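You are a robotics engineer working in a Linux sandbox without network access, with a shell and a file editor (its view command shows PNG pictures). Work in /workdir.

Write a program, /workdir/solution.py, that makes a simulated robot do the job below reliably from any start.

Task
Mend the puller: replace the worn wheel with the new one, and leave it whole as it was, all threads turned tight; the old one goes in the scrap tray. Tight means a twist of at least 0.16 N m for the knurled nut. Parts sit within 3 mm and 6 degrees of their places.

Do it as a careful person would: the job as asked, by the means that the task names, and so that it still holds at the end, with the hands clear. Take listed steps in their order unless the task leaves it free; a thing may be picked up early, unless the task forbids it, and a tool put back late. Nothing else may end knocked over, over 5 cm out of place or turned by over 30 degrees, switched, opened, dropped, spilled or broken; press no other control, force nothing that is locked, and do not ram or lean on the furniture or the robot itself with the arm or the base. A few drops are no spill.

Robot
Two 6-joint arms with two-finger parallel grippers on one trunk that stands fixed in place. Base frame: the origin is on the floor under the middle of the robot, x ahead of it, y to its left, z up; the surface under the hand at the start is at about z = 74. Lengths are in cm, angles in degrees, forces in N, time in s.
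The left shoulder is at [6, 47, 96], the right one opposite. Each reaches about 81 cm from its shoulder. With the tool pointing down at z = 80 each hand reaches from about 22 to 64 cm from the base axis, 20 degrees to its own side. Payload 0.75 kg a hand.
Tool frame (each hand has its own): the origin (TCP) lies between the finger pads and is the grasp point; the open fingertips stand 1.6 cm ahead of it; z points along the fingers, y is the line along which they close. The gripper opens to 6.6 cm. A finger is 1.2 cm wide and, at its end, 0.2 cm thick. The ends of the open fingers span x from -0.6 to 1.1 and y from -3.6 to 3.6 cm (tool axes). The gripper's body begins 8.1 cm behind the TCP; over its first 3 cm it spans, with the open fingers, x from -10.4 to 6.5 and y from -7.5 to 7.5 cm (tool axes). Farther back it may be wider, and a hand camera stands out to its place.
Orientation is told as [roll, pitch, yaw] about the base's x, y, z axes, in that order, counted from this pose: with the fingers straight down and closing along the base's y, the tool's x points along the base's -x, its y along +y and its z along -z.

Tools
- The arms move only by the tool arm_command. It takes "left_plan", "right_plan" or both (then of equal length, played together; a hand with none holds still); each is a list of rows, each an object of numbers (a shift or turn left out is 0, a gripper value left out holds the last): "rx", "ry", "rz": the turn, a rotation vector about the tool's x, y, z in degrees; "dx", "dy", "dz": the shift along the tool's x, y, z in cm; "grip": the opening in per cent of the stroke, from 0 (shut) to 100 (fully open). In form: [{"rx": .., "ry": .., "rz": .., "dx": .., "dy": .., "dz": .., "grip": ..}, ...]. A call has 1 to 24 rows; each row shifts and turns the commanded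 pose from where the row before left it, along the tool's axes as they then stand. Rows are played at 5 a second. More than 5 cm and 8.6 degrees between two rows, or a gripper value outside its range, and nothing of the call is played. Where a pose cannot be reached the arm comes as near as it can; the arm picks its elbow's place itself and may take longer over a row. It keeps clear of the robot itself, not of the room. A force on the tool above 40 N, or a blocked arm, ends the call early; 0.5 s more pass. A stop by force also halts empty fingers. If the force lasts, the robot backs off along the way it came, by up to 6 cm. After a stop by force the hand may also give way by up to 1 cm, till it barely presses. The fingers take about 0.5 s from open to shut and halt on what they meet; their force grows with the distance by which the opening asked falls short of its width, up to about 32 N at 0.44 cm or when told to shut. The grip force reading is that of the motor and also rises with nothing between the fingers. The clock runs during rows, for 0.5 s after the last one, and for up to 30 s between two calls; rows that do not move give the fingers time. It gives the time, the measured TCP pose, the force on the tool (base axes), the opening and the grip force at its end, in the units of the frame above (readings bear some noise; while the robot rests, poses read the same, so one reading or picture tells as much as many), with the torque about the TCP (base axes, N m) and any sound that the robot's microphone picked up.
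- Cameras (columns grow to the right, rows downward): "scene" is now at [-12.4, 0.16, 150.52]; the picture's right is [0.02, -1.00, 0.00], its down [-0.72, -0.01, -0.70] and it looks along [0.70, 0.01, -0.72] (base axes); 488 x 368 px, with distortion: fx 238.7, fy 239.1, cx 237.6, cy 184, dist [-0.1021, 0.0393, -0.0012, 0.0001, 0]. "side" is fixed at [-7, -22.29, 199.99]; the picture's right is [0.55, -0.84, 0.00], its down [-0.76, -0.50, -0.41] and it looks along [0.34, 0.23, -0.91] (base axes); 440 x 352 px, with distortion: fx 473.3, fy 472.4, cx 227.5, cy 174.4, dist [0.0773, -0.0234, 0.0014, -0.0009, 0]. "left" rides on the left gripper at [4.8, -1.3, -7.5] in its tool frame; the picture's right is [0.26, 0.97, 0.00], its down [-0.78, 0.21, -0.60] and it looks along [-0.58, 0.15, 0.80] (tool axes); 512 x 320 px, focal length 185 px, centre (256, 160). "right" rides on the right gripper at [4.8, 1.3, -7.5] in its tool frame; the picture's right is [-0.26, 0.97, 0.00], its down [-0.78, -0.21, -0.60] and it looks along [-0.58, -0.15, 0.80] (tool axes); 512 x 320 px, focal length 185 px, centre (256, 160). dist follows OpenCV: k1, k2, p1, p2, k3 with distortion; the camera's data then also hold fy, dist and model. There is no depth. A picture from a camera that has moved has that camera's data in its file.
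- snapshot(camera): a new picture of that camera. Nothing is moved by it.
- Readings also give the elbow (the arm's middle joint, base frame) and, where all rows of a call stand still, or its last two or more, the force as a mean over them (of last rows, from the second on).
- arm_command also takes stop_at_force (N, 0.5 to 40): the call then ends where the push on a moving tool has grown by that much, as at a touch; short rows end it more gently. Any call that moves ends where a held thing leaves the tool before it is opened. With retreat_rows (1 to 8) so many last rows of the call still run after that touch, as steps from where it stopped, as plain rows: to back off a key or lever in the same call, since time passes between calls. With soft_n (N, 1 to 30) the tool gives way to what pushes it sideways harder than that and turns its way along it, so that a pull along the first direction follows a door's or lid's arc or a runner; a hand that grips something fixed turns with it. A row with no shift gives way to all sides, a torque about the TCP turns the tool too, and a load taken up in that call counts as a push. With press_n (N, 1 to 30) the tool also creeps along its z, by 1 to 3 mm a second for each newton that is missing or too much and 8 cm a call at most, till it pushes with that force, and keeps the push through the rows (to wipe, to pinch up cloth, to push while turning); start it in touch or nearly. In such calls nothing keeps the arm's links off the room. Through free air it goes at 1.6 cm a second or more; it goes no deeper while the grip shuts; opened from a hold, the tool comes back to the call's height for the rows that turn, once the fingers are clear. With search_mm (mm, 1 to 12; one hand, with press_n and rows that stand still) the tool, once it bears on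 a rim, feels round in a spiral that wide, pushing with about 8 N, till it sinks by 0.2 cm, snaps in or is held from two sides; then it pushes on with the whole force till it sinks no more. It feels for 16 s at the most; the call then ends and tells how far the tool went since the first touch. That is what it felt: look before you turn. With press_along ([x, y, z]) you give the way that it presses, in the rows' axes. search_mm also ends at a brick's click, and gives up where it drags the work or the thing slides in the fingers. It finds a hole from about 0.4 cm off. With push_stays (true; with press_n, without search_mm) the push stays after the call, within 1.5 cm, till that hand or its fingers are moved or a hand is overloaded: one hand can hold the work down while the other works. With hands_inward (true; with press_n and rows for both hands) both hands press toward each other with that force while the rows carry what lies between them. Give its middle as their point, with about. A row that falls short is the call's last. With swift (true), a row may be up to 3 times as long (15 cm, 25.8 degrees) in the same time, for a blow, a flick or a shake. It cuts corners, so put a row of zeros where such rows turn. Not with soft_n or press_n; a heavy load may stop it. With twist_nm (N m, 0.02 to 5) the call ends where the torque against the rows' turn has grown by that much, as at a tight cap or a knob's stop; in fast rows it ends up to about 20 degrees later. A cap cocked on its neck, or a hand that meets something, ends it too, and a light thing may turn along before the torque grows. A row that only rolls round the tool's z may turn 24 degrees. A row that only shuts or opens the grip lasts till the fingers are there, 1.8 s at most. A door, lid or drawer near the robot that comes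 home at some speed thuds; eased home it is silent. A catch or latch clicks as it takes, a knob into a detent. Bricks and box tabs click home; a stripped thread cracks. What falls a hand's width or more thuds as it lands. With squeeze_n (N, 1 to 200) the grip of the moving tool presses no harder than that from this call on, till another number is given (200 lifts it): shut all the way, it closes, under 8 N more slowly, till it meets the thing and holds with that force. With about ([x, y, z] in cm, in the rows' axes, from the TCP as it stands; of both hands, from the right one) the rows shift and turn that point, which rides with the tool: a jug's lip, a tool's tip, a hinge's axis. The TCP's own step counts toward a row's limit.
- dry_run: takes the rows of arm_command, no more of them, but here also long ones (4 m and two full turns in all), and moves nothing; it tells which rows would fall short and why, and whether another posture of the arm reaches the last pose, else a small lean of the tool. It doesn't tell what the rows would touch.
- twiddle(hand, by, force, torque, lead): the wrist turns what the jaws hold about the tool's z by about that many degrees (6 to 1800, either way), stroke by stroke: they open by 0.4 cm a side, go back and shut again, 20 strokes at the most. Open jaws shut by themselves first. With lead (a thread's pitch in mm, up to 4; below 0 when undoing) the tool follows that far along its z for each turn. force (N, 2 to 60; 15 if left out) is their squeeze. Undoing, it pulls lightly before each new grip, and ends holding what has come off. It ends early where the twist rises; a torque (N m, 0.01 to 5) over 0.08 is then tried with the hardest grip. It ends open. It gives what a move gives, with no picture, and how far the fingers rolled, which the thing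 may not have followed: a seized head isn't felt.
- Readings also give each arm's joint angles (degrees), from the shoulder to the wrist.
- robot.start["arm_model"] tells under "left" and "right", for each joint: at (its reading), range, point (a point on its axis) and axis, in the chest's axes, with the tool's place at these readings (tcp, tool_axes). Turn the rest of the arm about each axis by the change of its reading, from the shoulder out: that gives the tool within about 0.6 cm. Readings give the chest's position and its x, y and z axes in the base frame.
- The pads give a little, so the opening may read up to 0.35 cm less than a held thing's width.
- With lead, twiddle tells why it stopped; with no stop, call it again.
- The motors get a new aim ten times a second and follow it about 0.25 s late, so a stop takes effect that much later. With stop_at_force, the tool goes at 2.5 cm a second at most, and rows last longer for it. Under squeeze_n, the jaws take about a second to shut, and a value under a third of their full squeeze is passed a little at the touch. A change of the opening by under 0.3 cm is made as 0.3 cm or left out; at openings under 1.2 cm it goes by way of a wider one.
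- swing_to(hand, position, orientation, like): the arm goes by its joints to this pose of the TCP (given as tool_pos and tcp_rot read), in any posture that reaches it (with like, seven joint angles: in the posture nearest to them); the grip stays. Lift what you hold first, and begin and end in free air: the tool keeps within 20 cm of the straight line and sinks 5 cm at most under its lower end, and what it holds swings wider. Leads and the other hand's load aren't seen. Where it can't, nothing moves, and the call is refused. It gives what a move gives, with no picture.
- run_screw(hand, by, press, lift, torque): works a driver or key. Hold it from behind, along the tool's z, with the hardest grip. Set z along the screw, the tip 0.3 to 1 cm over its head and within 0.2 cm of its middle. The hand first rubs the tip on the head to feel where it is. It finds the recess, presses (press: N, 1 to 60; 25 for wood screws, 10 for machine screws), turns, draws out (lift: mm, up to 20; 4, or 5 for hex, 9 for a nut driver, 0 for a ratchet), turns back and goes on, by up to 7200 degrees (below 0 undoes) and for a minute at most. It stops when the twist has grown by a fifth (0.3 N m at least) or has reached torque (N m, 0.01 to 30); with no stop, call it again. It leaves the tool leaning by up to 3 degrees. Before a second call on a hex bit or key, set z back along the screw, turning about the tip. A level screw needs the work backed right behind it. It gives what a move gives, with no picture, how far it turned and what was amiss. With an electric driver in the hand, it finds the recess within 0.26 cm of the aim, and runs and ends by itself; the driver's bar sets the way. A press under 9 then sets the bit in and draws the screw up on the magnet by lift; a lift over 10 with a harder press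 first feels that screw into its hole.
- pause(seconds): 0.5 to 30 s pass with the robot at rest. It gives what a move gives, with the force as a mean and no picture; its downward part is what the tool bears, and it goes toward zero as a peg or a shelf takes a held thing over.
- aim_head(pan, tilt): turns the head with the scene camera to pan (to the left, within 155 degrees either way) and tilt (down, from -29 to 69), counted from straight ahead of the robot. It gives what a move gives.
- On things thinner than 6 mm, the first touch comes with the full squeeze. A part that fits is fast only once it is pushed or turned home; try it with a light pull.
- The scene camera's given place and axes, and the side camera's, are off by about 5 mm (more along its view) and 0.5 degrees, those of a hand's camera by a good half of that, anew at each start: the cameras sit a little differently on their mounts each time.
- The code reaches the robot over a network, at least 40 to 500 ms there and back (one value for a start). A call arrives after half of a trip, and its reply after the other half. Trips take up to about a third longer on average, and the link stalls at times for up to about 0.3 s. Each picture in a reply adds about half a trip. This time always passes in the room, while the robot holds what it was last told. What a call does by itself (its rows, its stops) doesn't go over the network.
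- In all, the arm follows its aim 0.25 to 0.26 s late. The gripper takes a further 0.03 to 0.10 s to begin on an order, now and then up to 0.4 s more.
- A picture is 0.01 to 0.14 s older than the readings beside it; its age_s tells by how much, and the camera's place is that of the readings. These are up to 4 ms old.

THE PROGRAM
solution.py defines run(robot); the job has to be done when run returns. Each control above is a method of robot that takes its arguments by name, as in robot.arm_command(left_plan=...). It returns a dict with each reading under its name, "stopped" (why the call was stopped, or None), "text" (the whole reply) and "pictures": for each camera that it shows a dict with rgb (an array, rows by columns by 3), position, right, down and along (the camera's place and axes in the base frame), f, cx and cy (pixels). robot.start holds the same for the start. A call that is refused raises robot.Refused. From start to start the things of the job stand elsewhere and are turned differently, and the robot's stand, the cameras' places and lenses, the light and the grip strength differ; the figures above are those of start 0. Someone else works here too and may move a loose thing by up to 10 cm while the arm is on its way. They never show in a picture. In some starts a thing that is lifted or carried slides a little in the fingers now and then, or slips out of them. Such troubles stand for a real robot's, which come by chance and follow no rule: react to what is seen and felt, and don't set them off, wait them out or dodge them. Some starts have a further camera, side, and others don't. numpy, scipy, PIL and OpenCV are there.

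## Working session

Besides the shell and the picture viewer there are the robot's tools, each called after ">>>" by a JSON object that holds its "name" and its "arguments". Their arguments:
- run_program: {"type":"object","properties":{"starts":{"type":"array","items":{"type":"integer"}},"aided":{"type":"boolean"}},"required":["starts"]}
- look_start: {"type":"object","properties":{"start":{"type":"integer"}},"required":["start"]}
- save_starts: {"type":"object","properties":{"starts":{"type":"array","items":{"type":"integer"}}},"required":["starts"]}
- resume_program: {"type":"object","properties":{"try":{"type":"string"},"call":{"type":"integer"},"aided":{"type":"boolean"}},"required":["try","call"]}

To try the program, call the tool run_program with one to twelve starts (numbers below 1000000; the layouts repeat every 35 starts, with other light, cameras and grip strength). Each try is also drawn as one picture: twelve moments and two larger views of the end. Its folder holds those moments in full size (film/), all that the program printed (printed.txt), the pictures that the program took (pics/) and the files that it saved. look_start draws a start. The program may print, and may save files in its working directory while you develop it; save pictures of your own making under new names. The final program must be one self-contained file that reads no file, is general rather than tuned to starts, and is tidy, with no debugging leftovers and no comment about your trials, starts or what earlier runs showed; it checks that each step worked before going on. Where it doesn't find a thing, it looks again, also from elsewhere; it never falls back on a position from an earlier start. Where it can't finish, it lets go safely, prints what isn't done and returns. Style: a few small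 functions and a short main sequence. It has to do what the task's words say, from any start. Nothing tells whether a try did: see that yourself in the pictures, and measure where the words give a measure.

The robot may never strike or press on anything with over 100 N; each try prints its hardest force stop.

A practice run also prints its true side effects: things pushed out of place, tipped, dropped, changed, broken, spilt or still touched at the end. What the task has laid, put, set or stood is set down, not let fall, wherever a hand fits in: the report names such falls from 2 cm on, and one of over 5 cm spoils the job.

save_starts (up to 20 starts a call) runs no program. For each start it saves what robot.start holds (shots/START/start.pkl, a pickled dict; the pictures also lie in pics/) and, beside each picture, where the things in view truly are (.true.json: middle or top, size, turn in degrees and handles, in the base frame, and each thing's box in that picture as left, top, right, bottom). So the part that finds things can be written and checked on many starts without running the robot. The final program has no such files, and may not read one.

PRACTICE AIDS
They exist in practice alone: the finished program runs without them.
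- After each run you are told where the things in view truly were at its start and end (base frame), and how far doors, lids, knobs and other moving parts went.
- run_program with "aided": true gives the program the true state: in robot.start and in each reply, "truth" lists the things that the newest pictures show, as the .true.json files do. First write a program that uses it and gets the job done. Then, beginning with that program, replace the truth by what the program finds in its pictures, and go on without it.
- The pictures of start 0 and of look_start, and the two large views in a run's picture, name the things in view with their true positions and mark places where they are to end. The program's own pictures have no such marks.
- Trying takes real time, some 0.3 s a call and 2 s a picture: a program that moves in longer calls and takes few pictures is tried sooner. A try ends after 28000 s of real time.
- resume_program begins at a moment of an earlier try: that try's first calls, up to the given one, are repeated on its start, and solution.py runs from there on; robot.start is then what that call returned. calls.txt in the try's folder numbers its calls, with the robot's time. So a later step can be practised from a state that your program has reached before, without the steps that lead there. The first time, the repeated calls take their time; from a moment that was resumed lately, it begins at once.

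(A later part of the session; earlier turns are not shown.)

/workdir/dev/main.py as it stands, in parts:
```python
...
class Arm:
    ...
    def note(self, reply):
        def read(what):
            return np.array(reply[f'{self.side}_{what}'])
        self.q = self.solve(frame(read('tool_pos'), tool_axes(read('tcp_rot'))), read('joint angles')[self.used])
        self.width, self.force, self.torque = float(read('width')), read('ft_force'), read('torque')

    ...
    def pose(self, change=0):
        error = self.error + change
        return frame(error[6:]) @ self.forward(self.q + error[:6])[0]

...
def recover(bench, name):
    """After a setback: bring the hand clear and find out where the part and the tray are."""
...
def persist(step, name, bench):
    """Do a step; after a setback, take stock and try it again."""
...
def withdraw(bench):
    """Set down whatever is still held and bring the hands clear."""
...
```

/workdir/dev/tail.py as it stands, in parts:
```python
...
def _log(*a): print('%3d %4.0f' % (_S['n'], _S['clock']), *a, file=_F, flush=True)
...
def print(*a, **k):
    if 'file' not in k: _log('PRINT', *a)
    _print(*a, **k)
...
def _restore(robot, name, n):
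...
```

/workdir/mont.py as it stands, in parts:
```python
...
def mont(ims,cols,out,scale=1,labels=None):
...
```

```bash
cd /workdir; sed -n 900,1335p solution.py
```

```text
def let_go(arm):
    arm.held = None
    arm.grip(STROKE)


def reach_stack(arm, bench, grasp):
    arm.travel(stand_off(grasp))
    if not arm.sight(bench):
        raise Setback('the stack does not look as it should')
    arm.go(backed(grasp, 2.5))
    arm.sight(bench, 0)
    arm.go(backed(grasp, 1), step=1)
    arm.settle(grasp)


def slide(arm, bench, planned, z, lag):
    """Move the load along the shaft to a height; if it lags so far, a twist to and fro frees it. Gives its lag."""
    goal = carrying(arm, bench.axis + z * UP, planned)
    arm.go(goal, step=0.6)
    if abs(way(arm.pose(), goal)[2]) > lag:
        arm.go(*(frame(bench.axis, turn(a * UP)) @ frame(-bench.axis) @ arm.pose() for a in (8, -8, 0)))
    return abs(way(arm.pose(), goal)[2])


def take_off(arm, bench, name, lean, swing):
    """Slide the top part off the shaft, held so lightly that it can right itself instead of jamming."""
    foot = bench.seat(len(bench.stack) - 1)
    grasp = grasp_pose(arm, foot, lean, swing)
    reach_stack(arm, bench, grasp)
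    close_on(arm, name, frame(foot), GENTLE)
    if not any(slide(arm, bench, grasp, foot[2] - TABLE + 1.5, 1.0) < 1.0 for _ in range(4)):
        raise Setback(f'the {name} sticks on the shaft')
    bench.stack.pop()
    arm.go(carrying(arm, bench.axis + (TIP + 2) * UP, grasp), step=1.5)
    arm.grip(0)


def seize(arm, bench, name, pose, grasp):
    arm.go(backed(grasp, 1.5), step=1)
    arm.settle(grasp)
    close_on(arm, name, pose)
    del bench.loose[name]
    arm.go(raised(arm.pose(), 3), step=1)


def release(arm, bench):
    """Let the load go where it touches down, and draw the hand back."""
    if arm.force[2] > 10:
        arm.move(raised(arm.pose(), 0.2))
    bench.loose[arm.held] = bench.ground(middle(arm.held, arm.pose() @ arm.load))
    let_go(arm)
    arm.go(backed(arm.pose(), 7), step=1.5)


def pick_up(arm, bench, name, lean, swing):
    def grasp():
        return grasp_pose(arm, bench.loose[name], lean, swing)
    planned = bench.loose[name]
    for go, back, reach in ((arm.travel, 11, 12), (arm.go, 4, 2)):
        go(backed(grasp(), back))
        if not locate(arm, bench, name, reach) or norm(bench.loose[name] - planned) > 2.5:
            raise Setback(f'the {name} is not where it was')
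    seize(arm, bench, name, frame(bench.loose[name]), grasp())


def lay_down(arm, bench, foot, planned):
    name = arm.held
    arm.travel(carrying(arm, foot + 4.5 * UP, planned))
    picture = arm.look()
    if name == 'worn wheel' and bench.tray_off(picture, foot) > 2.8 and bench.tray_off(bench.snapshot(), foot) > 1.5:
        raise Setback('the tray is not where it was')
    arm.go(carrying(arm, foot + 1.2 * UP, planned), step=1.2)
    arm.move(carrying(arm, foot - 0.15 * UP, planned), step=0.5)
    if (arm.pose() @ arm.load)[2, 3] > foot[2] + 1:
        bench.room[norm(bench.spots - foot, axis=1) < 6] = 0
        raise Setback(f'something lies where the {name} was to go')
    release(arm, bench)
    if not locate(arm, bench, name, 3):
        raise Setback(f'the {name} is not seen where it was laid')


def line_up(arm, bench, planned):
    """Bring the load just over the shaft's tip; gives the hand's pose for any height of the load."""
    def at(z):
        return carrying(arm, bench.axis + z * UP, planned)
    arm.travel(backed(at(5.5), 12 / -planned[2, 2]) @ frame((2.5, 0, 0)))
    if not arm.sight(bench):
        raise Setback('the stack does not look as it should')
    arm.go(at(TIP + 2.5))
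    arm.sight(bench)
    if arm.askew:
        raise Setback(f'the {arm.held} sits askew in the fingers')
    arm.go(at(TIP + 1.3), step=0.6)
    arm.settle(at(TIP + 0.45))
    return at


def put_on(arm, bench, planned):
    name, seat = arm.held, SEATS[len(bench.stack)]
    line_up(arm, bench, planned)
    arm.grip(0, GENTLE - 2)
    for z in [z for z in (12.7, 11.4, 10.4, 9.2) if z > seat + 1.3] + [seat + 1, seat - 0.2]:
        if not any(slide(arm, bench, planned, z, 0.35 + 0.3 * (z < seat)) < 0.7 for _ in range(3)):
            raise Setback(f'the {name} does not slide down the shaft')
    let_go(arm)
    bench.stack.append(name)
    check_seated(arm, bench)


# ---------------------------------------------------------------- the nut

def nut_follows(arm, by):
    """Pull at the held nut while turning it a little; tells whether it comes along.

    A short way may be the fingers sliding on it: only a loose nut then goes back under a push.
    """
    before = arm.pose()
    arm.push(-7, 16, by)
    after = arm.pose()
    moved = norm(way(before, after)[:3])
    if 0.35 < moved < 1.2:
        arm.push(4, 8)
        return way(after, arm.pose())[2] < -0.25
    return moved >= 1.2


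def regrip_nut(arm, bench, lean, height, roll):
    """Open, roll the hand back to this side of its range, and grip the nut again."""
    let_go(arm)
    arm.roll_to(roll)
    arm.settle(rolled(grasp_pose(arm, bench.axis + max(height - 0.15, SEATS[4]) * UP, lean, 0), roll))
    arm.relax()
    close_on(arm, 'nut', frame(bench.axis + height * UP))


def unscrew(arm, bench, lean):
    """Turn the nut off in strokes; ends holding it over the shaft."""
    reach_stack(arm, bench, grasp_pose(arm, bench.axis + bench.nut_height * UP, lean, 0))
    for _ in range(14):
        regrip_nut(arm, bench, lean, bench.nut_height, SWEEP / 2)
        arm.roll_to(15 - SWEEP / 2)
        bench.nut_height = min(bench.nut_height + PITCH * SWEEP / 360, THREAD_START)
        if nut_follows(arm, -15):
            arm.go(raised(arm.pose(), max(TRAVEL - arm.pose()[2, 3], 0.5)), step=1)
            bench.stack.pop()
            arm.roll_to(0)
            return
    let_go(arm)
    raise Stuck('the nut does not come off')


def start_nut(arm, bench, planned):
    """Press the nut onto the thread and turn it a little; it is let go only once it withstands a pull."""
    at = line_up(arm, bench, planned)
    arm.go(at(THREAD_START + 0.1), step=0.3)
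    arm.push(6, 12)
    arm.roll_to(SWEEP / 2 - 15, press_n=5)
    if nut_follows(arm, 15):
        raise Setback('the nut did not catch the thread')
    bench.stack.append('nut')
    bench.nut_height = THREAD_START - PITCH / 2


def twist_tight(arm):
    """Turn on by small steps; tells whether the twist got to its mark."""
    for _ in range(12):
        if arm.roll_angle(arm.q) > 169:
            break
        arm.send([{'rz': 3.0}, {'dx': 0.0}])
        if -arm.torque @ arm.pose()[:3, 2] > TIGHT:
            return True
    return False


def tighten(arm, bench, lean):
    """Turn the nut down in strokes, till it withstands the twist in two grips running.

    A grip that binds can feign that twist, so it takes four while the count of turns says that the nut is not down.
    """
    withstood = 0
    for stroke in range(18):
        regrip_nut(arm, bench, lean, SEATS[4] + 0.25, -SWEEP / 2)
        if stroke == 0:
            arm.push(6, 6)
        if withstood and twist_tight(arm):
            withstood += 1
        else:
            withstood = int(not arm.roll_to(SWEEP / 2, step=13.7, twist_nm=0.2) and twist_tight(arm))
        bench.nut_height = max(bench.nut_height - PITCH * (arm.roll_angle(arm.q) + SWEEP / 2) / 360, SEATS[4])
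        if withstood >= (2 if bench.nut_height < SEATS[4] + 0.2 else 4):
            let_go(arm)
            arm.roll_to(0)
            bench.nut_height = SEATS[4]
            return check_seated(arm, bench)
    let_go(arm)
    raise Stuck('the nut does not get tight')


# ---------------------------------------------------------------- the steps of the job

def hands_for(bench, name):
    """The (arm, lean) with which a part can be handled at the shaft; with no name, all of them."""
    return [nut_hand(bench)] if name == 'nut' else [(arm, lean) for arm in bench.arms for lean in range(0, 41, 10)]


def fetch(bench, name, targets, hands, limit=500):
    """Get a part into a hand, from wherever it is; gives the plan for its way on, or None if there is none."""
    if bench.working and bench.working.held:
        return plan(bench, name, None, targets, [(bench.working, bench.working.lean)])
    stacked = name in bench.stack
    how = plan(bench, name, bench.seat(len(bench.stack) - 1) if stacked else bench.loose[name], targets, hands, limit)
    if how:
        call_up(how.arm, bench)
        how.arm.lean = how.lean
        if stacked and name == 'nut':
            unscrew(how.arm, bench, how.lean)
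        else:
            (take_off if stacked else pick_up)(how.arm, bench, name, how.lean, how.swing)
    return how


def set_aside(bench, name, spots, hands):
    how = fetch(bench, name, spots, hands)
    if how is None:
        raise Stuck(f'the {name} or a place for it is out of reach')
    lay_down(how.arm, bench, how.foot, how.end)


def remove(bench, name):
    """Take a part off the stack: the worn wheel goes in the tray, any other on a free spot of the bench."""
    if name == 'nut' and name in bench.stack:
        call_up(nut_hand(bench)[0], bench)
    if name == 'worn wheel' and not (name in bench.loose and bench.in_tray(bench.loose[name])):
        set_aside(bench, name, [(bench.ground(bench.tray[:3, 3]), 0)], hands_for(bench, name))
    elif name not in bench.loose:
        set_aside(bench, name, parking(bench, name), hands_for(bench, name))


def shift(bench, name, seat):
    """Move a part that lies or is held awkwardly to a spot from where a hand can bring it to its seat."""
    how = plan(bench, name, None, seat, hands_for(bench, name))
    if how is None:
        raise Stuck(f'the place of the {name} is out of reach')
    spots = [(spot, cost + best_grasp(how.arm, bench, name, [(spot, 0)], how.lean)[0])
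             for spot, cost in parking(bench, name)]
    set_aside(bench, name, spots, hands_for(bench, None))


def install(bench, name):
    """Put a part on the stack; the nut is turned tight."""
    arm, lean = nut_hand(bench)
    if name not in bench.stack:
        seat = [(bench.seat(len(bench.stack)), 0)]
        poor_grip = bench.working.held and (bench.working.askew or bench.working.fumbles > 1)
        how = None if poor_grip else fetch(bench, name, seat, hands_for(bench, name), 18)
        if how is None:
            shift(bench, name, seat)
            how = fetch(bench, name, seat, hands_for(bench, name))
        if how is None:
            raise Setback(f'the {name} cannot be brought to the shaft from where it lies')
        (start_nut if name == 'nut' else put_on)(how.arm, bench, how.end)
    elif name == 'nut':
        call_up(arm, bench)
        reach_stack(arm, bench, grasp_pose(arm, bench.axis + bench.nut_height * UP, lean, 0))
    if name == 'nut':
        tighten(arm, bench, lean)


def on_shaft(arm, bench, name):
    """Look at the puller from up to three sides; tells whether this part is on top of its stack."""
    seat, views = SEATS[len(bench.stack)], 0
    for pose in viewpoints(arm, bench.axis):
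        arm.travel(pose)
        picture = arm.sight(bench, 14)
        views += bool(picture)
        height = picture and not arm.held and height_on_shaft(picture, bench, name, seat, 0.5 * (name == 'nut'))
        if height and name == 'nut':
            bench.nut_height = height
        if height or views == (1 if arm.held else 3):
            break
    if not views:
        raise Stuck('the puller does not look as it should')
    return bool(height)


def discern(picture, bench, name, near, reach, rejected):
    """The pose of a part that rests in any posture near a place, or None."""
    best, best_share = None, 0.6
    for on_side in (False, True):
        tried = list(rejected)
        while len(tried) < len(rejected) + 3:
            rough = bench.spot_part(picture, name, near, reach, tried, on_side)
            if rough is None:
                break
            tried.append(rough)
            pose, share = fit_posture(picture, name, bench.ground(rough), on_side)
            if share - 0.04 * on_side > best_share:
                best, best_share = pose, share - 0.04 * on_side
    return best


def glance(arm, bench, name, view, near, reach, rejected=()):
    """The pose of a part as seen from a viewpoint, or None; the hand goes there only if the viewpoint is clear."""
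    if strain(arm, view, bench.columns(name, True)) < 40:
        call_up(arm, bench)
        arm.travel(view)
        return discern(arm.look(), bench, name, near, reach, rejected)


def search(bench, name):
    """Look for a loose part round its last place, then all round the puller; gives its pose as seen from close by."""
    for place in [bench.loose[name], *(bench.axis + ring(14, 0, 5))]:
        arm = min(bench.arms, key=lambda arm: norm(arm.shoulder - place) - 15 * (arm is bench.working))
        rejected = []
        for view in list(viewpoints(arm, place))[:3]:
            pose = glance(arm, bench, name, view, place, 18, rejected)
            if pose is not None:
                foot = bench.ground(middle(name, pose))
                how = plan(bench, name, None, [(foot, 0)], hands_for(bench, None))
                pose = how and glance(how.arm, bench, name, backed(how.end, 11), foot, 3)
                if pose is not None:
                    bench.loose[name] = bench.ground(middle(name, pose))
                    return pose
                rejected.append(foot)
    raise Stuck(f'the {name} is not to be found')


def ways_to_turn(bench, name, pose):
    """The ways to turn a tumbled part towards upright, or else to move it clear, as (cost, arm, grasp, end pose)."""
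    foot, columns = middle(name, pose) - 1.2 * UP, bench.columns(name, True)
    foot[2] = max(foot[2], bench.ground(foot)[2])
    for arm in bench.arms:
        for lean, end_lean, extra in ((-35, 45, 0), (45, -35, 0), (10, 10, 80)):
            cost, _, _, end = best_grasp(arm, bench, name, parking(bench, name), end_lean)
            for swing in range(-110, 111, 2):
                grasp = grasp_pose(arm, foot, lean, swing)
                turned = end @ inv(grasp) @ pose
                if abs(grasp[:3, 1] @ pose[:3, 2]) < 0.02 and (name != 'nut' or turned[2, 2] > pose[2, 2] - 0.5):
                    lowered = raised(end, TABLE - apply(turned, outline(name))[:, 2].min())
                    yield cost + extra + strain(arm, grasp, columns) + (swing / 45) ** 2, arm, grasp, lowered


def turn_up(bench, name, pose):
    """Take a tumbled part with the hand leaning one way, and set it down with the hand leaning the other."""
    cost, arm, grasp, end = min(ways_to_turn(bench, name, pose), key=lambda option: option[0])
    if cost > 200:
        raise Stuck(f'the {name} has fallen over where no hand can right it')
    call_up(arm, bench)
    hold = inv(pose) @ grasp
    for go, back in ((arm.travel, 11), (arm.go, 4)):
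        go(backed(pose @ hold, back))
        pose, share = fit_resting(arm.look(), name, pose)
        if share < 0.5:
            raise Setback(f'the {name} is not where it was')
    seize(arm, bench, name, pose, pose @ hold)
    arm.travel(raised(end, 3))
    arm.move(end, step=0.5)
    release(arm, bench)


def recover(bench, name):
    """After a setback: bring the hand clear and find out where the part and the tray are."""
    arm = bench.working
    arm.troubles.append(arm.pose())
    arm.fumbles += 1
    last = bench.ground(arm.pose()[:3, 3])
    if name in bench.stack:
        bench.stack.remove(name)
        arm.held = None
    if arm.held:
        arm.move(raised(arm.pose(), max(TRAVEL - arm.pose()[2, 3], 0)), step=1.5)
        arm.grip(0)
    else:
        let_go(arm)
        arm.move(stand_off(arm.pose()))
    if name not in bench.loose and on_shaft(arm, bench, name):
        bench.stack.append(name)
    elif not arm.held:
        bench.loose.setdefault(name, last)
        for _ in range(5):
            pose = search(bench, name)
            if pose[2, 2] > 0.8:
                break
            turn_up(bench, name, pose)
    if name == 'worn wheel':
        tray = bench.spot_tray(bench.snapshot(), bench.tray[:3, 3], 14)
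        bench.tray = bench.tray if tray is None else tray


def persist(step, name, bench):
    """Do a step; after a setback, take stock and try it again."""
    for attempt in range(7):
        try:
            if attempt:
                recover(bench, name)
            return step(bench, name)
        except Setback as setback:
            print(f'Setback: {setback}.')
    raise Stuck(f'the {name} could not be moved')


def withdraw(bench):
    """Set down whatever is still held and bring the hands clear."""
    arm = bench.working
    try:
        if arm.held:
            arm.move(raised(arm.pose(), max(TRAVEL - arm.pose()[2, 3], 0)), step=1.5)
            set_aside(bench, arm.held, parking(bench, arm.held), [])
        let_go(arm)
        arm.move(stand_off(arm.pose()))
        arm.rest()
    except (Setback, Stuck, bench.robot.Refused) as trouble:
        print(f'The hand could not be brought clear: {trouble}.')


def run(robot):
    try:
        bench = Bench(robot)
    except Stuck as trouble:
        return print(f'Nothing is done: {trouble}.')
    above = bench.stack[bench.stack.index('worn wheel') + 1:]
    steps = [(remove, name) for name in above[::-1] + ['worn wheel']]
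    steps += [(install, name) for name in ['new wheel'] + above]
    try:
        while steps:
            persist(*steps[0], bench)
            del steps[0]
        print('The puller is mended and the worn wheel lies in the scrap tray.')
    except (Stuck, robot.Refused) as trouble:
        print(f'Stopped: {trouble}. Not done:', ', '.join(f'{step.__name__} the {name}' for step, name in steps))
    if bench.working:
        withdraw(bench)
```

View /workdir/runs/055_start150/film.png

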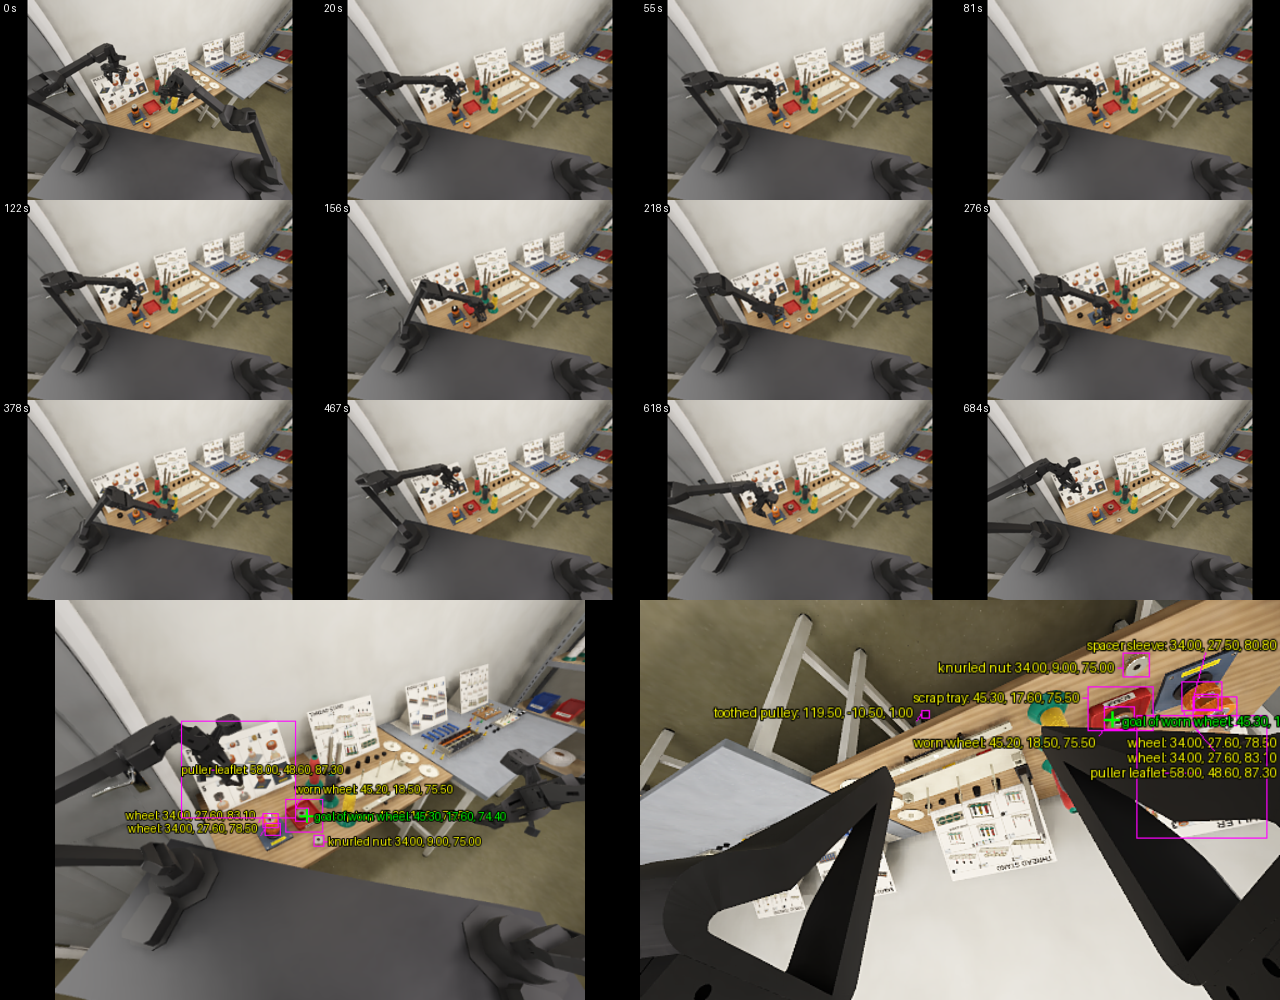

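```bash
cd /workdir/runs/055_start150; wc -l calls.txt; awk '{print}' calls.txt | cut -c1-150 | sed -n '225,420p'; ls pics | grep png | tr '\n' ' '
```

```text
371 calls.txt
225 387.3 s arm_command
226 387.4 s snapshot
227 389.3 s arm_command
228 389.4 s snapshot
229 390.9 s arm_command
230 392.1 s arm_command
231 393.2 s arm_command
232 394.8 s arm_command
233 396.3 s arm_command
234 397.7 s arm_command
235 399.2 s arm_command
236 400.6 s arm_command
237 401.8 s arm_command
238 404.3 s arm_command
239 404.4 s snapshot
240 408.7 s arm_command
241 408.9 s snapshot
242 410.4 s arm_command
243 410.5 s snapshot
244 412.1 s arm_command
245 413.6 s arm_command
246 414.8 s arm_command
247 416.2 s arm_command
248 419.2 s arm_command
249 420.7 s arm_command
250 421.9 s arm_command
251 423.8 s arm_command
252 423.9 s snapshot
253 426.5 s arm_command
254 426.6 s snapshot
255 430.5 s arm_command
256 430.7 s snapshot
257 433.3 s arm_command
258 433.4 s snapshot
259 437.4 s arm_command
260 437.5 s snapshot
261 441.7 s arm_command
262 441.9 s snapshot
263 443.0 s arm_command
264 444.6 s arm_command
265 447.7 s arm_command
266 447.8 s snapshot
267 452.3 s arm_command
268 452.4 s snapshot
269 457.7 s arm_command
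270 457.8 s snapshot
271 462.6 s arm_command
272 462.8 s snapshot
273 466.8 s arm_command
274 466.9 s snapshot
275 471.9 s arm_command
276 472.9 s arm_command
277 474.1 s arm_command
278 477.6 s arm_command
279 477.7 s snapshot
280 481.9 s arm_command
281 482.0 s snapshot
282 487.3 s arm_command
283 487.4 s snapshot
284 492.2 s arm_command
285 492.4 s snapshot
286 496.3 s arm_command
287 496.4 s snapshot
288 501.8 s arm_command
289 502.8 s arm_command
290 504.1 s arm_command
291 507.7 s arm_command
292 507.9 s snapshot
293 511.8 s arm_command
294 511.9 s snapshot
295 516.9 s arm_command
296 517.0 s snapshot
297 521.8 s arm_command
298 521.9 s snapshot
299 525.8 s arm_command
300 525.9 s snapshot
301 530.7 s arm_command
302 531.9 s arm_command
303 533.1 s arm_command
304 536.4 s arm_command
305 536.5 s snapshot
306 540.0 s arm_command
307 540.1 s snapshot
308 544.9 s arm_command
309 545.0 s snapshot
310 549.0 s arm_command
311 549.1 s snapshot
312 553.9 s arm_command
313 554.0 s snapshot
314 559.8 s arm_command
315 560.0 s snapshot
316 566.6 s arm_command
317 568.1 s arm_command
318 568.2 s snapshot
319 573.2 s arm_command
320 573.3 s snapshot
321 577.5 s arm_command
322 577.6 s snapshot
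323 581.1 s arm_command
324 581.3 s snapshot
325 586.1 s arm_command
326 586.2 s snapshot
327 589.6 s arm_command
328 589.7 s snapshot
329 593.9 s arm_command
330 594.0 s snapshot
331 597.5 s arm_command
332 597.6 s snapshot
333 602.4 s arm_command
334 602.5 s snapshot
335 605.7 s arm_command
336 605.8 s snapshot
337 609.2 s arm_command
338 609.3 s snapshot
339 613.0 s arm_command
340 613.1 s snapshot
341 617.9 s arm_command
342 618.1 s snapshot
343 622.2 s arm_command
344 622.3 s snapshot
345 625.9 s arm_command
346 626.0 s snapshot
347 630.8 s arm_command
348 630.9 s snapshot
349 636.5 s arm_command
350 636.6 s snapshot
351 644.0 s arm_command
352 645.4 s arm_command
353 645.5 s snapshot
354 646.7 s arm_command
355 648.1 s arm_command
356 651.0 s arm_command
357 651.1 s snapshot
358 654.6 s arm_command
359 654.8 s snapshot
360 659.6 s arm_command
361 659.7 s snapshot
362 664.7 s arm_command
363 664.9 s snapshot
364 668.5 s arm_command
365 668.6 s snapshot
366 672.9 s arm_command
367 673.0 s snapshot
368 677.2 s arm_command
369 678.3 s arm_command
370 679.5 s arm_command
371 684.4 s arm_command
000_left.png 000_right.png 000_scene.png 000_side.png 001_scene.png 005_left.png 006_left.png 009_left.png 011_left.png 014_left.png 016_left.png 097_left.png 103_left.png 105_left.png 108_left.png 117_left.png 124_left.png 126_left.png 128_left.png 137_left.png 143_left.png 145_left.png 147_left.png 156_left.png 162_left.png 166_left.png 168_left.png 178_left.png 183_left.png 185_left.png 188_left.png 194_left.png 201_left.png 204_left.png 206_left.png 213_left.png 215_left.png 228_left.png 230_left.png 233_left.png 239_left.png 241_left.png 254_left.png 256_left.png 258_left.png 265_left.png 267_left.png 279_left.png 281_left.png 283_left.png 293_left.png 295_left.png 297_left.png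 299_left.png 301_left.png 303_left.png 308_left.png 310_left.png 312_left.png 314_left.png 317_left.png 322_left.png 324_left.png 326_left.png 329_left.png 331_left.png 336_left.png 338_left.png 340_left.png 343_left.png 345_left.png 350_left.png 352_left.png 354_left.png 356_left.png 359_left.png 361_left.png 364_left.png 366_left.png 368_left.png 370_left.png 373_left.png 375_left.png 377_left.png 379_left.png 381_left.png 383_left.png 385_left.png 387_left.png 390_left.png 392_left.png 394_left.png 396_left.png 398_left.png 401_left.png 406_left.png 408_left.png 410_left.png 412_left.png 414_left.png 416_left.png 
```

```bash
cd /workdir; cat mont.py; cat mk.sh; cat dev/tail.py | head -120; cat dev/off.py
```

```text
import sys,cv2,numpy as np
def mont(ims,cols,out,scale=1,labels=None):
    ims=[cv2.resize(i,None,fx=scale,fy=scale,interpolation=cv2.INTER_CUBIC if scale>1 else cv2.INTER_AREA) for i in ims]
    h=max(i.shape[0] for i in ims);w=max(i.shape[1] for i in ims)
    rows=(len(ims)+cols-1)//cols
    M=np.zeros((rows*h,cols*w,3),np.uint8)
    for k,i in enumerate(ims):
        y,x=k//cols*h,k%cols*w
        M[y:y+i.shape[0],x:x+i.shape[1]]=i
        if labels: 
            cv2.putText(M,str(labels[k]),(x+3,y+14),0,0.5,(0,0,0),3)
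            cv2.putText(M,str(labels[k]),(x+3,y+14),0,0.5,(0,255,255),1)
    cv2.imwrite(out,M)
def crop(f,x0,y0,x1,y1,s,grid=10):
    im=cv2.imread(f) if isinstance(f,str) else f
    c=cv2.resize(im[y0:y1,x0:x1],None,fx=s,fy=s,interpolation=cv2.INTER_CUBIC)
    if grid:
        for x in range((x0+grid-1)//grid*grid,x1,grid):
            X=int((x-x0+.5)*s); cv2.line(c,(X,0),(X,6),(0,255,0),1)
            if x%(2*grid)==0: cv2.putText(c,str(x),(X-12,18),0,0.4,(0,255,0),1)
        for y in range((y0+grid-1)//grid*grid,y1,grid):
            Y=int((y-y0+.5)*s); cv2.line(c,(0,Y),(6,Y),(0,255,0),1)
            if y%(2*grid)==0: cv2.putText(c,str(y),(8,Y+4),0,0.4,(0,255,0),1)
    return c
cd /workdir; cat dev/main.py dev/tail.py $1 > solution.py; python3 -m py_compile solution.py


# ======== development logging
import pickle, traceback, functools
np.set_printoptions(precision=2, suppress=True, linewidth=200)
_F = open('log.txt', 'w'); _S = dict(n=0, clock=0, truth=None, axis=np.zeros(3), last={}); _P = []
def _log(*a): print('%3d %4.0f' % (_S['n'], _S['clock']), *a, file=_F, flush=True)
def _short(v):
    if isinstance(v, Arm): return v.side
    if isinstance(v, (Bench, Picture)): return ''
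    if isinstance(v, np.ndarray): return str(v[:3, 3] if v.shape == (4, 4) else v)
    if isinstance(v, (tuple, list)): return '(' + ','.join(_short(x) for x in v[:6]) + ')' if len(v) < 8 else '[%d]' % len(v)
    if isinstance(v, float): return '%.2f' % v
    return str(v)
def _wrap(name, when):
    f = globals()[name]
    def g(*a, **k):
        if when == 'in': _log('==', name, *map(_short, a))
        r = f(*a, **k)
        if when == 'out': _log('  ', name, *[x for x in a if isinstance(x, str)], '->', _short(r))
        return r
    globals()[name] = g
for _n in 'take_off unscrew pick_up lay_down put_on start_nut tighten recover search turn_up'.split(): _wrap(_n, 'in')
for _n in 'plan fit_part height_on_shaft discern'.split(): _wrap(_n, 'out')
_print = print
def print(*a, **k):
    if 'file' not in k: _log('PRINT', *a)
    _print(*a, **k)
_push = Arm.push
def _pu(self, f, n, *a):
    z = self.pose()[2, 3]; _push(self, f, n, *a); r = self.pose()[2, 3] - z; _log('   push', f, 'rose %.2f' % r, 'at', self.pose()[:3, 3] - _S['axis'], 'F', self.force); return r
Arm.push = _pu
_fit = fit
def fit(*a, **k):
    r = _fit(*a, **k)
    if len(r[0]) == 6 and a[3][2, 2] > 0.1 and a[3][5, 5] < 0.1: _log('   fit%d share %.2f' % (len(r[0]), r[2]), r[0])
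    return r
_fp = fit_puller
def fit_puller(*a, **k):
    r = _fp(*a, **k); _log('   fit9 share %.2f' % r[2], r[0]); return r
_match = match
def match(*a, **k):
    r = _match(*a, **k); _log('   match %.2f' % r[1], r[0][:3, 3]); return r
_move = Arm.move
def _m(self, *g, **k):
    r = _move(self, *g, **k); w = way(g[-1], self.pose())
    _log('  ', self.side[0], 'move', g[-1][:3, 3] - _S['axis'], 'miss', w[:3], '%.1f' % norm(w[3:]), 'F', self.force, 'w %.2f' % self.width); return r
Arm.move = _m
_snap = Arm.snapshot
def _s(self):
    p = _snap(self); _P.append(dict(n=_S['n'], data=_S['pic'], pose=self.pose(), mount=self.mount, width=self.width, held=self.held, load=self.load, truth=_S['truth'], stack=list(_S['bench'].stack), puller=_S['bench'].puller))
    if self.held: _log('   held est', (self.pose() @ self.load)[:3, 3] - _S['axis'], 'load', self.load[:3, 3])
    return p
Arm.snapshot = _s
_survey = Bench.survey
def _sv(self, p):
    r = _survey(self, p); _S['axis'] = self.axis; _S['bench'] = self; _log('survey', r, self.axis, self.loose, self.tray[:3, 3] if r else None); return r
Bench.survey = _sv
class _Robot:
    def __init__(s, r): s.r, s.start, s.Refused = r, r.start, r.Refused
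    def __getattr__(s, name):
        def call(**k):
            if 'bench' in _S and hasattr(_S['bench'], 'spots'):
                b = _S['bench']
                _CK[_S['n']] = pickle.dumps(({x: v for x, v in b.__dict__.items() if x not in ('robot', 'arms', 'working')}, [{x: v for x, v in a.__dict__.items() if x != 'robot'} for a in b.arms], b.working and b.working.side, _S.get('c0')))
            r = getattr(s.r, name)(**k); _S['n'] += 1; _S['clock'] = r.get('clock', _S['clock'])
            if name == 'snapshot':
                _S['pic'] = r['pictures'][k['camera']]; _S['truth'] = T = r.get('truth') or []
                out = []
                for t in T:
                    if t['name'] == 'knurled nut' and 'c0' not in _S: _S['c0'] = np.array(t['centre'][:2] + [74.])
                for t in T:
                    if 'centre' in t and any(w in t['name'] for w in ('wheel', 'nut', 'pulley', 'sleeve', 'tray')):
                        key = (t['name'], tuple(t['centre']), t['tilt'], t['yaw'] if 'nut' in t['name'] else 0)
                        if key not in _S['last']:
                            _S['last'][key] = 1; out.append('%s %s tilt %s yaw %s' % (t['name'], np.r_[t['centre'][:2], t['centre'][2] - t['size'][2] / 2] - _S.get('c0', 0), t['tilt'], t['yaw']))
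                if out: _log('   TRUE', '; '.join(out))
            else:
                odd = [l[:170] for l in r['text'].split('\n') if any(w in l for w in ('stopped', 'out of reach', 'sound', 'heard', 'would'))]
                if odd: _log('   !!', odd)
                rows = k.get('left_plan') or k.get('right_plan') or [{}]; side = 'left' if 'left_plan' in k else 'right'
                if 'grip' in rows[0]: _log('   grip', round(rows[0]['grip']), r[side + '_width'], r[side + '_finger_force'])
                elif 'rz' in rows[0] and 'dx' not in rows[0] and 'press_along' not in k: _log('   roll', round(sum(x.get('rz', 0) for x in rows)), r[side + '_torque'], r[side + '_ft_force'], 'j6', r[side + '_joint angles'][-1], 'z', r[side + '_tool_pos'][2])
            return r
        return call
_CK = {}
def _restore(robot, name, n):
    d, arms, working, c0 = pickle.loads(pickle.load(open('/workdir/runs/%s/ck.pkl' % name, 'rb'))[n])
    b = Bench.__new__(Bench); b.__dict__.update(d); b.robot = robot; b.arms = []
    for x in arms:
        a = Arm.__new__(Arm); a.__dict__.update(x); a.robot = robot; b.arms.append(a)
    b.working = next((a for a in b.arms if a.side == working), None)
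    _S.update(n=n, bench=b, axis=b.axis)
    if c0 is not None: _S['c0'] = c0
    return b
_run = run
def run(robot):
    try: _run(_Robot(robot))
    except Exception: _log(traceback.format_exc()); print(traceback.format_exc().split('\n')[-2])
    for p in _P: p['data'] = {k: v for k, v in p['data'].items() if k != 'rgb'}
    pickle.dump(_P, open('log.pkl', 'wb')); pickle.dump(_CK, open('ck.pkl', 'wb'))
import sys, pickle, glob, json, numpy as np, cv2
sys.path.insert(0,'/workdir'); sys.path.insert(0,'/workdir/dev')
from PIL import Image
import main as M
from main import *
np.set_printoptions(precision=2, suppress=True, linewidth=200)
def load(run):
    P=pickle.load(open(f'/workdir/runs/{run}/log.pkl','rb'))
    files=sorted(f for f in glob.glob(f'/workdir/runs/{run}/pics/*.png') if ('left' in f or 'right' in f) and not f.split('/')[-1].startswith('000'))
    files=files[-len(P):]
    for p,f in zip(P,files): p['file']=f
    return P
def pic(p):
    d=dict(p['data']); d['rgb']=np.array(Image.open(p['file']).convert('RGB')); q=Picture(d); q.pose=p['pose']@p['mount']; return q
def draw(q,items,s=2):
    im=cv2.resize(q.rgb.astype(np.uint8),None,fx=s,fy=s,interpolation=cv2.INTER_CUBIC)
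    for T,model,col in items:
        C=inv(q.pose)@T; e=model(inv(C)[:3,3]); uv=q.project(apply(C,e[:,:3]))
        for u in uv: cv2.circle(im,tuple(int(x) for x in np.clip((u+0.5)*s,-9999,9999)),1,col,-1)
    return im
def save(ims,cols=2,f='/workdir/v/a.png'):
    while len(ims)%cols: ims.append(ims[0]*0)
    Image.fromarray(np.vstack([np.hstack(ims[i:i+cols]) for i in range(0,len(ims),cols)])).save(f)
def state(run,n):
    d, arms, working, c0 = pickle.loads(pickle.load(open('/workdir/runs/%s/ck.pkl' % run, 'rb'))[n])
    b = Bench.__new__(Bench); b.__dict__.update(d); b.robot = None; b.arms = []
    for x in arms:
        a = Arm.__new__(Arm); a.__dict__.update(x); a.robot = None; b.arms.append(a)
    b.working = next((a for a in b.arms if a.side == working), None)
    return b
```

```bash
cd /workdir; python3 -c "
from mont import *
n=[265,267,279,281,283,293,295,297,299,301,303,308]
mont([cv2.imread('runs/055_start150/pics/%03d_left.png'%k) for k in n],3,'v/a.png',0.9,n)
n=[310,312,314,317,322,324,326,329,331,336,338,340]
mont([cv2.imread('runs/055_start150/pics/%03d_left.png'%k) for k in n],3,'v/b.png',0.9,n)
"
```

```text
(no output)
```

View /workdir/v/a.png

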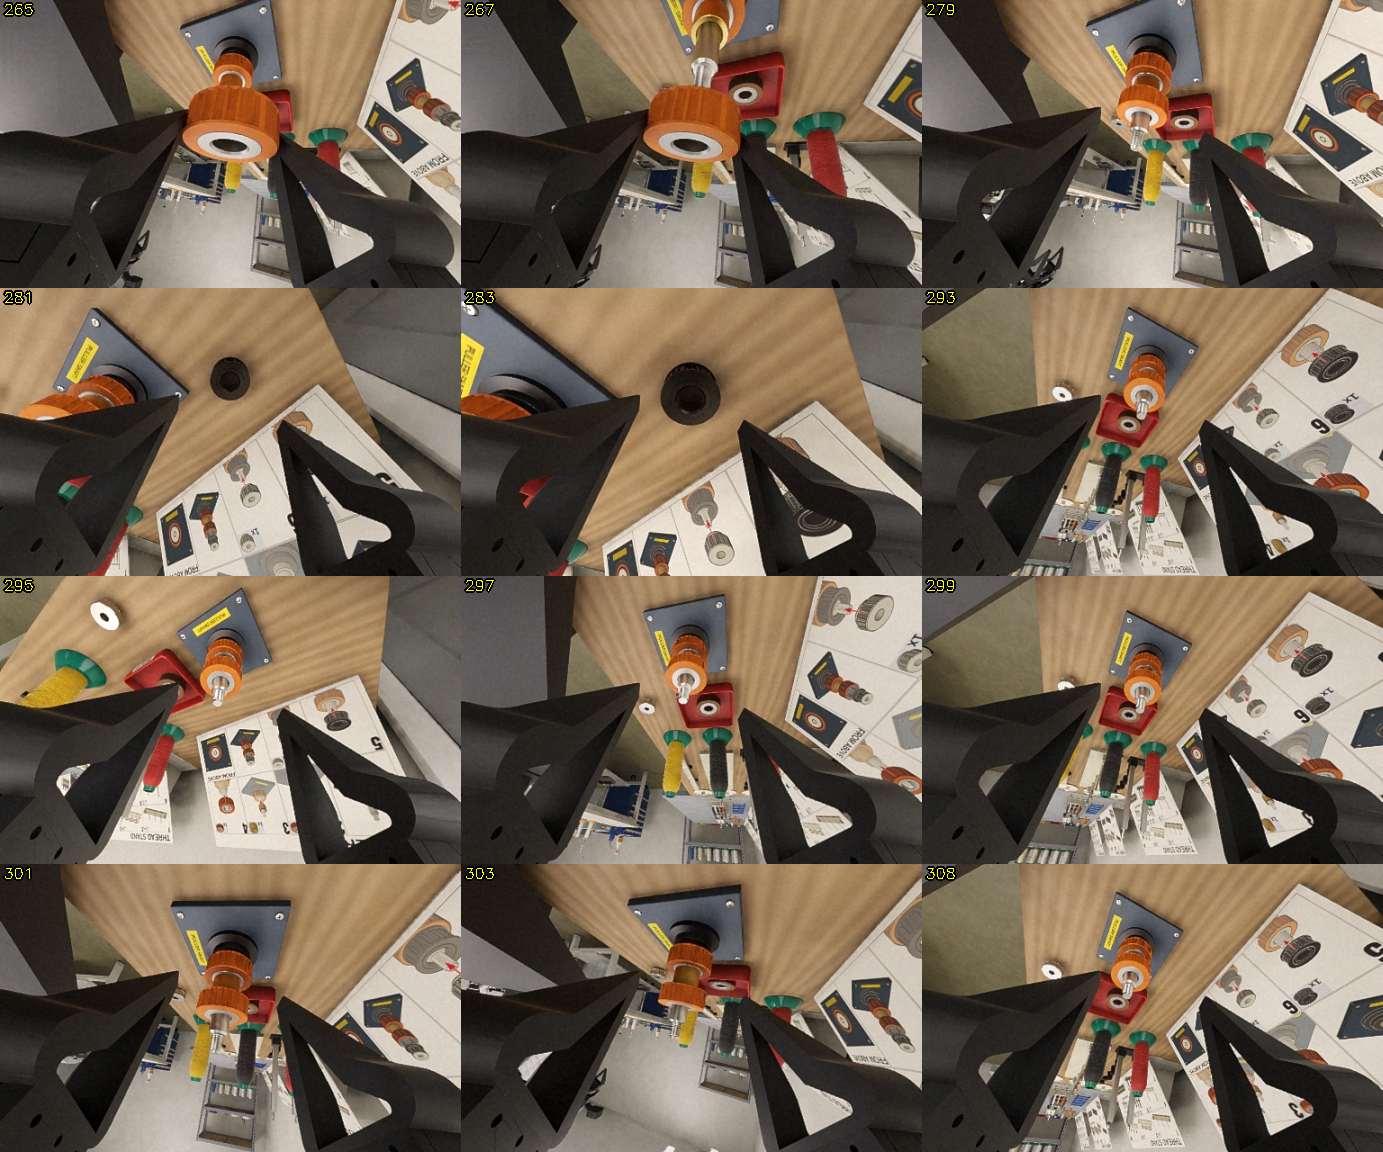

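View /workdir/v/b.png

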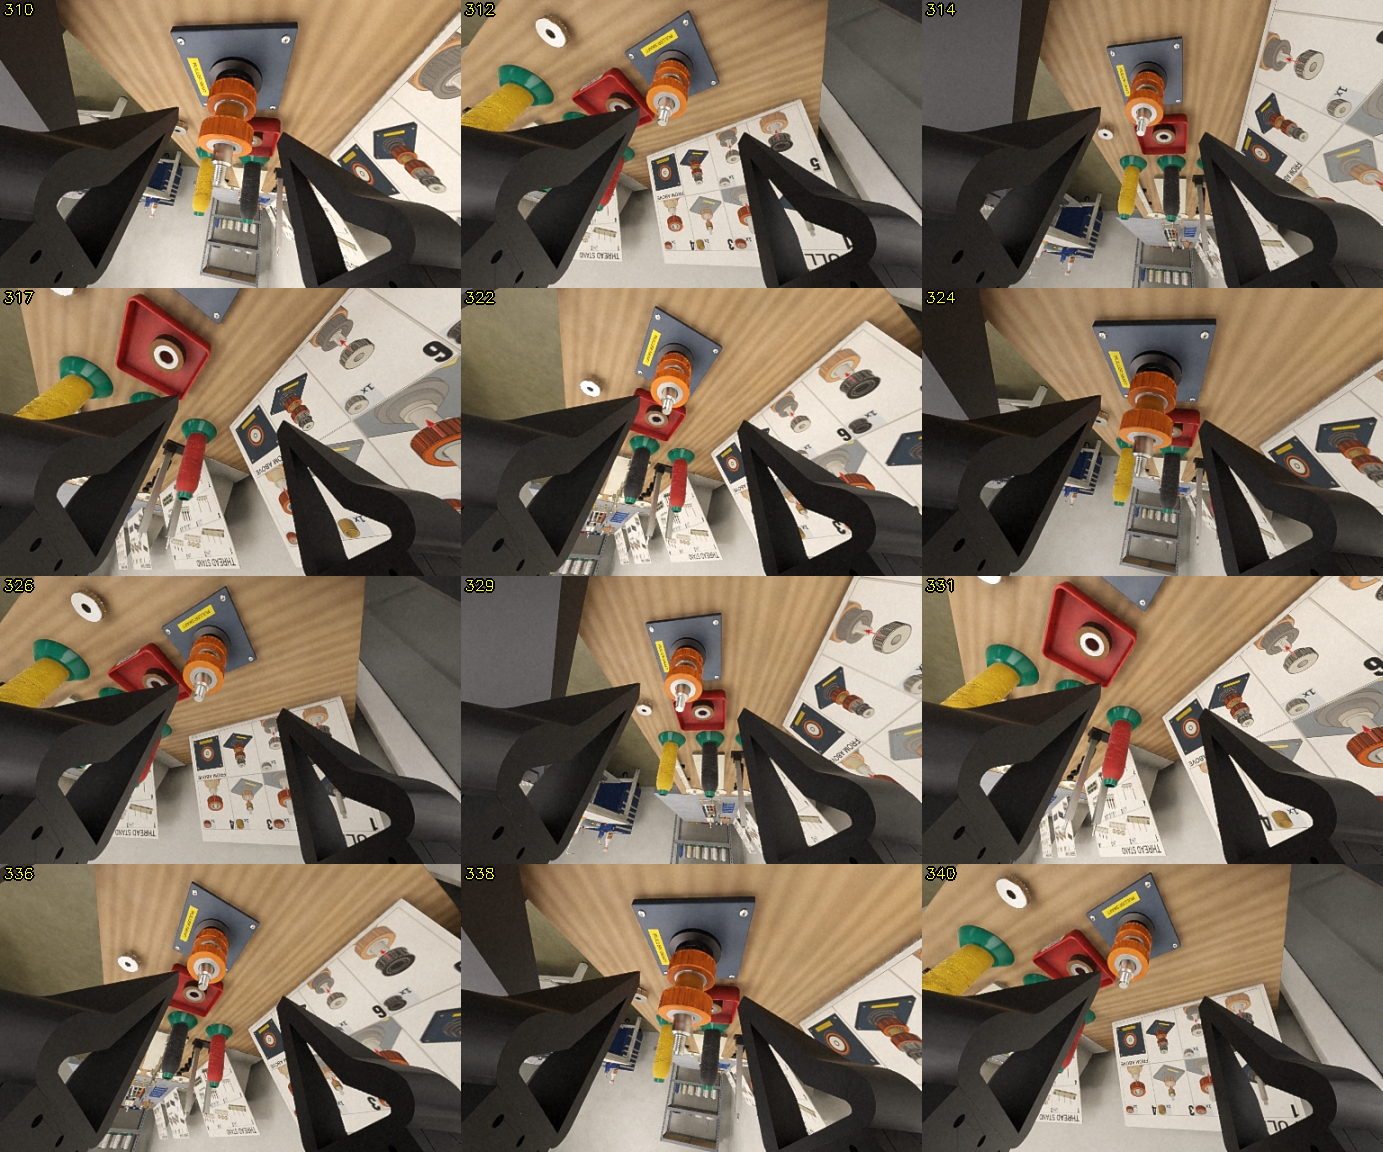

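```bash
cd /workdir; sh mk.sh; wc -l solution.py
```

```text
1433 solution.py
```

>>> {"name": "run_program", "arguments": {"starts": [150], "aided": false}}

```text
start 150: the program ran to its end; ended at 603 s after 346 calls; force stops 0; side effects: none; picture: runs/056_start150/film.png
truly, at the start (base frame, cm): wheel middle [28.1, 17.2, 75.1], turned -82.0 degrees; spacer sleeve middle [33.9, 27.6, 80.8], turned -45.0 degrees; wheel middle [33.9, 27.6, 83.1], turned -45.0 degrees; toothed pulley middle [33.9, 27.6, 85.2], turned -45.0 degrees; knurled nut middle [33.9, 27.6, 87.3], turned -45.0 degrees; worn wheel middle [33.9, 27.6, 78.5], turned -45.0 degrees; scrap tray top [45.4, 17.5, 74.4], turned -45.0 degrees; binding thread cone middle [47.9, -0.5, 82.4], turned 5.0 degrees; puller leaflet middle [54.3, 46.2, 87.3], turned -40.0 degrees; binding thread cone middle [56.7, 8.3, 82.4], turned 55.0 degrees; scrap tray middle [45.4, 17.5, 75.5], turned -45.0 degrees; door lever middle [28.5, 79.6, 102.1], turned to -0.0 degrees (shut 0.0, open 40.0)
truly, at the end (base frame, cm): wheel middle [34.0, 27.6, 78.5], turned 101.0 degrees; spacer sleeve middle [34.0, 27.6, 80.8], turned -138.0 degrees; wheel middle [34.0, 27.6, 83.1], turned -52.0 degrees; toothed pulley middle [33.9, 27.6, 85.2], turned -46.0 degrees; knurled nut middle [33.9, 27.6, 87.3], turned 83.0 degrees; worn wheel middle [45.5, 18.1, 75.5], turned 81.0 degrees; scrap tray top [45.4, 17.5, 74.4], turned -45.0 degrees; puller leaflet middle [54.3, 46.2, 87.3], turned -40.0 degrees; scrap tray middle [45.4, 17.5, 75.5], turned -45.0 degrees
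truly, parts that move: door lever turns from 0 (shut) to 40 (open) degrees: -0 at the start, -0 to -0 on the way, -0 at the end
The puller is mended and the worn wheel lies in the scrap tray.
```

```bash
cd /workdir; cat dev/x1.py; grep -n "==\|PRINT" runs/056_start150/log.txt | tail -12; cat dev/ed.py; ls dev
```

```text
def _run(robot):
    bench = _restore(robot, '052_start118', 285)
    for a in bench.arms: a.fumbles = 0
    recover(bench, 'nut')
    persist(install, 'nut', bench)
    withdraw(bench)
224:174  316 == pick_up left  new wheel 30 60
237:182  327 == put_on left  [33.67 28.82 79.78]
264:199  354 == pick_up left  sleeve 30 45
277:207  367 == put_on left  [33.54 28.82 81.98]
304:223  390 == pick_up left  wheel 30 45
317:231  403 == put_on left  [33.54 28.82 84.38]
343:246  425 == pick_up left  pulley 0 0
356:254  438 == put_on left  [33.62 28.32 86.52]
380:267  453 == pick_up left  nut 0 0
397:275  464 == start_nut left  [33.62 28.32 88.62]
414:285  483 == tighten left  0
467:343  598 PRINT The puller is mended and the worn wheel lies in the scrap tray.
class Ed:
    def __init__(s,f='/workdir/dev/main.py'): s.f=f; s.s=open(f).read()
    def __call__(s,a,b):
        assert s.s.count(a)==1,(s.s.count(a),a)
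        s.s=s.s.replace(a,b); open(s.f,'w').write(s.s)
    def between(s,a,b,new):
        assert s.s.count(a)==1,(s.s.count(a),a)
        i=s.s.index(a); j=s.s.index(b,i+len(a)) if b else len(s.s)
        s.s=s.s[:i]+new+s.s[j:]; open(s.f,'w').write(s.s)
arm.py
ba0.py
ba1.py
ba2.py
base0.py
cam.py
e1.py
e10.py
e2.py
e3.py
e4.py
e5.py
e6.py
e7.py
e8.py
e9.py
ed.py
finger.pkl
fingerfit.py
fingerfit2.py
main.py
main_v30.py
main_v41.py
main_v42.py
main_v44.py
main_v46.py
main_v47.py
main_v48.py
main_v49.py
off.py
parts.py
t1.py
t10.py
t11.py
t12.py
t13.py
t14.py
t15.py
t16.py
t2.py
t3.py
t4.py
t5.py
t6.py
t62.py
t63.pkl
t63.py
t64.py
t65.py
t66.py
t67.py
t68.py
t69.py
t7.py
t70.py
t71.py
t72.pkl
t72.py
t73.pkl
t73.py
t74.py
t75.py
t76.py
t77.pkl
t77.py
t78.py
t79.npy
t79.py
t8.py
t80.py
t81.py
t9.py
tail.py
vis.py
x1.py
x2.py
x3.py
```

```bash
cd /workdir; cat > dev/x1.py <<'EOF'
def _run(robot):
    bench = _restore(robot, '056_start150', 254)
    arm = bench.working
    arm.held = None
    arm.note(robot.start)
    _log('start', arm.pose()[:3, 3], arm.width, robot.start['text'][:600])
    try:
        recover(bench, 'pulley')
    except Setback as s:
        print('Setback', s)
    try:
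        persist(install, 'pulley', bench)
    except Stuck as s:
        print('Stuck', s)
    withdraw(bench)
EOF
sh mk.sh dev/x1.py
```

```text
(no output)
```

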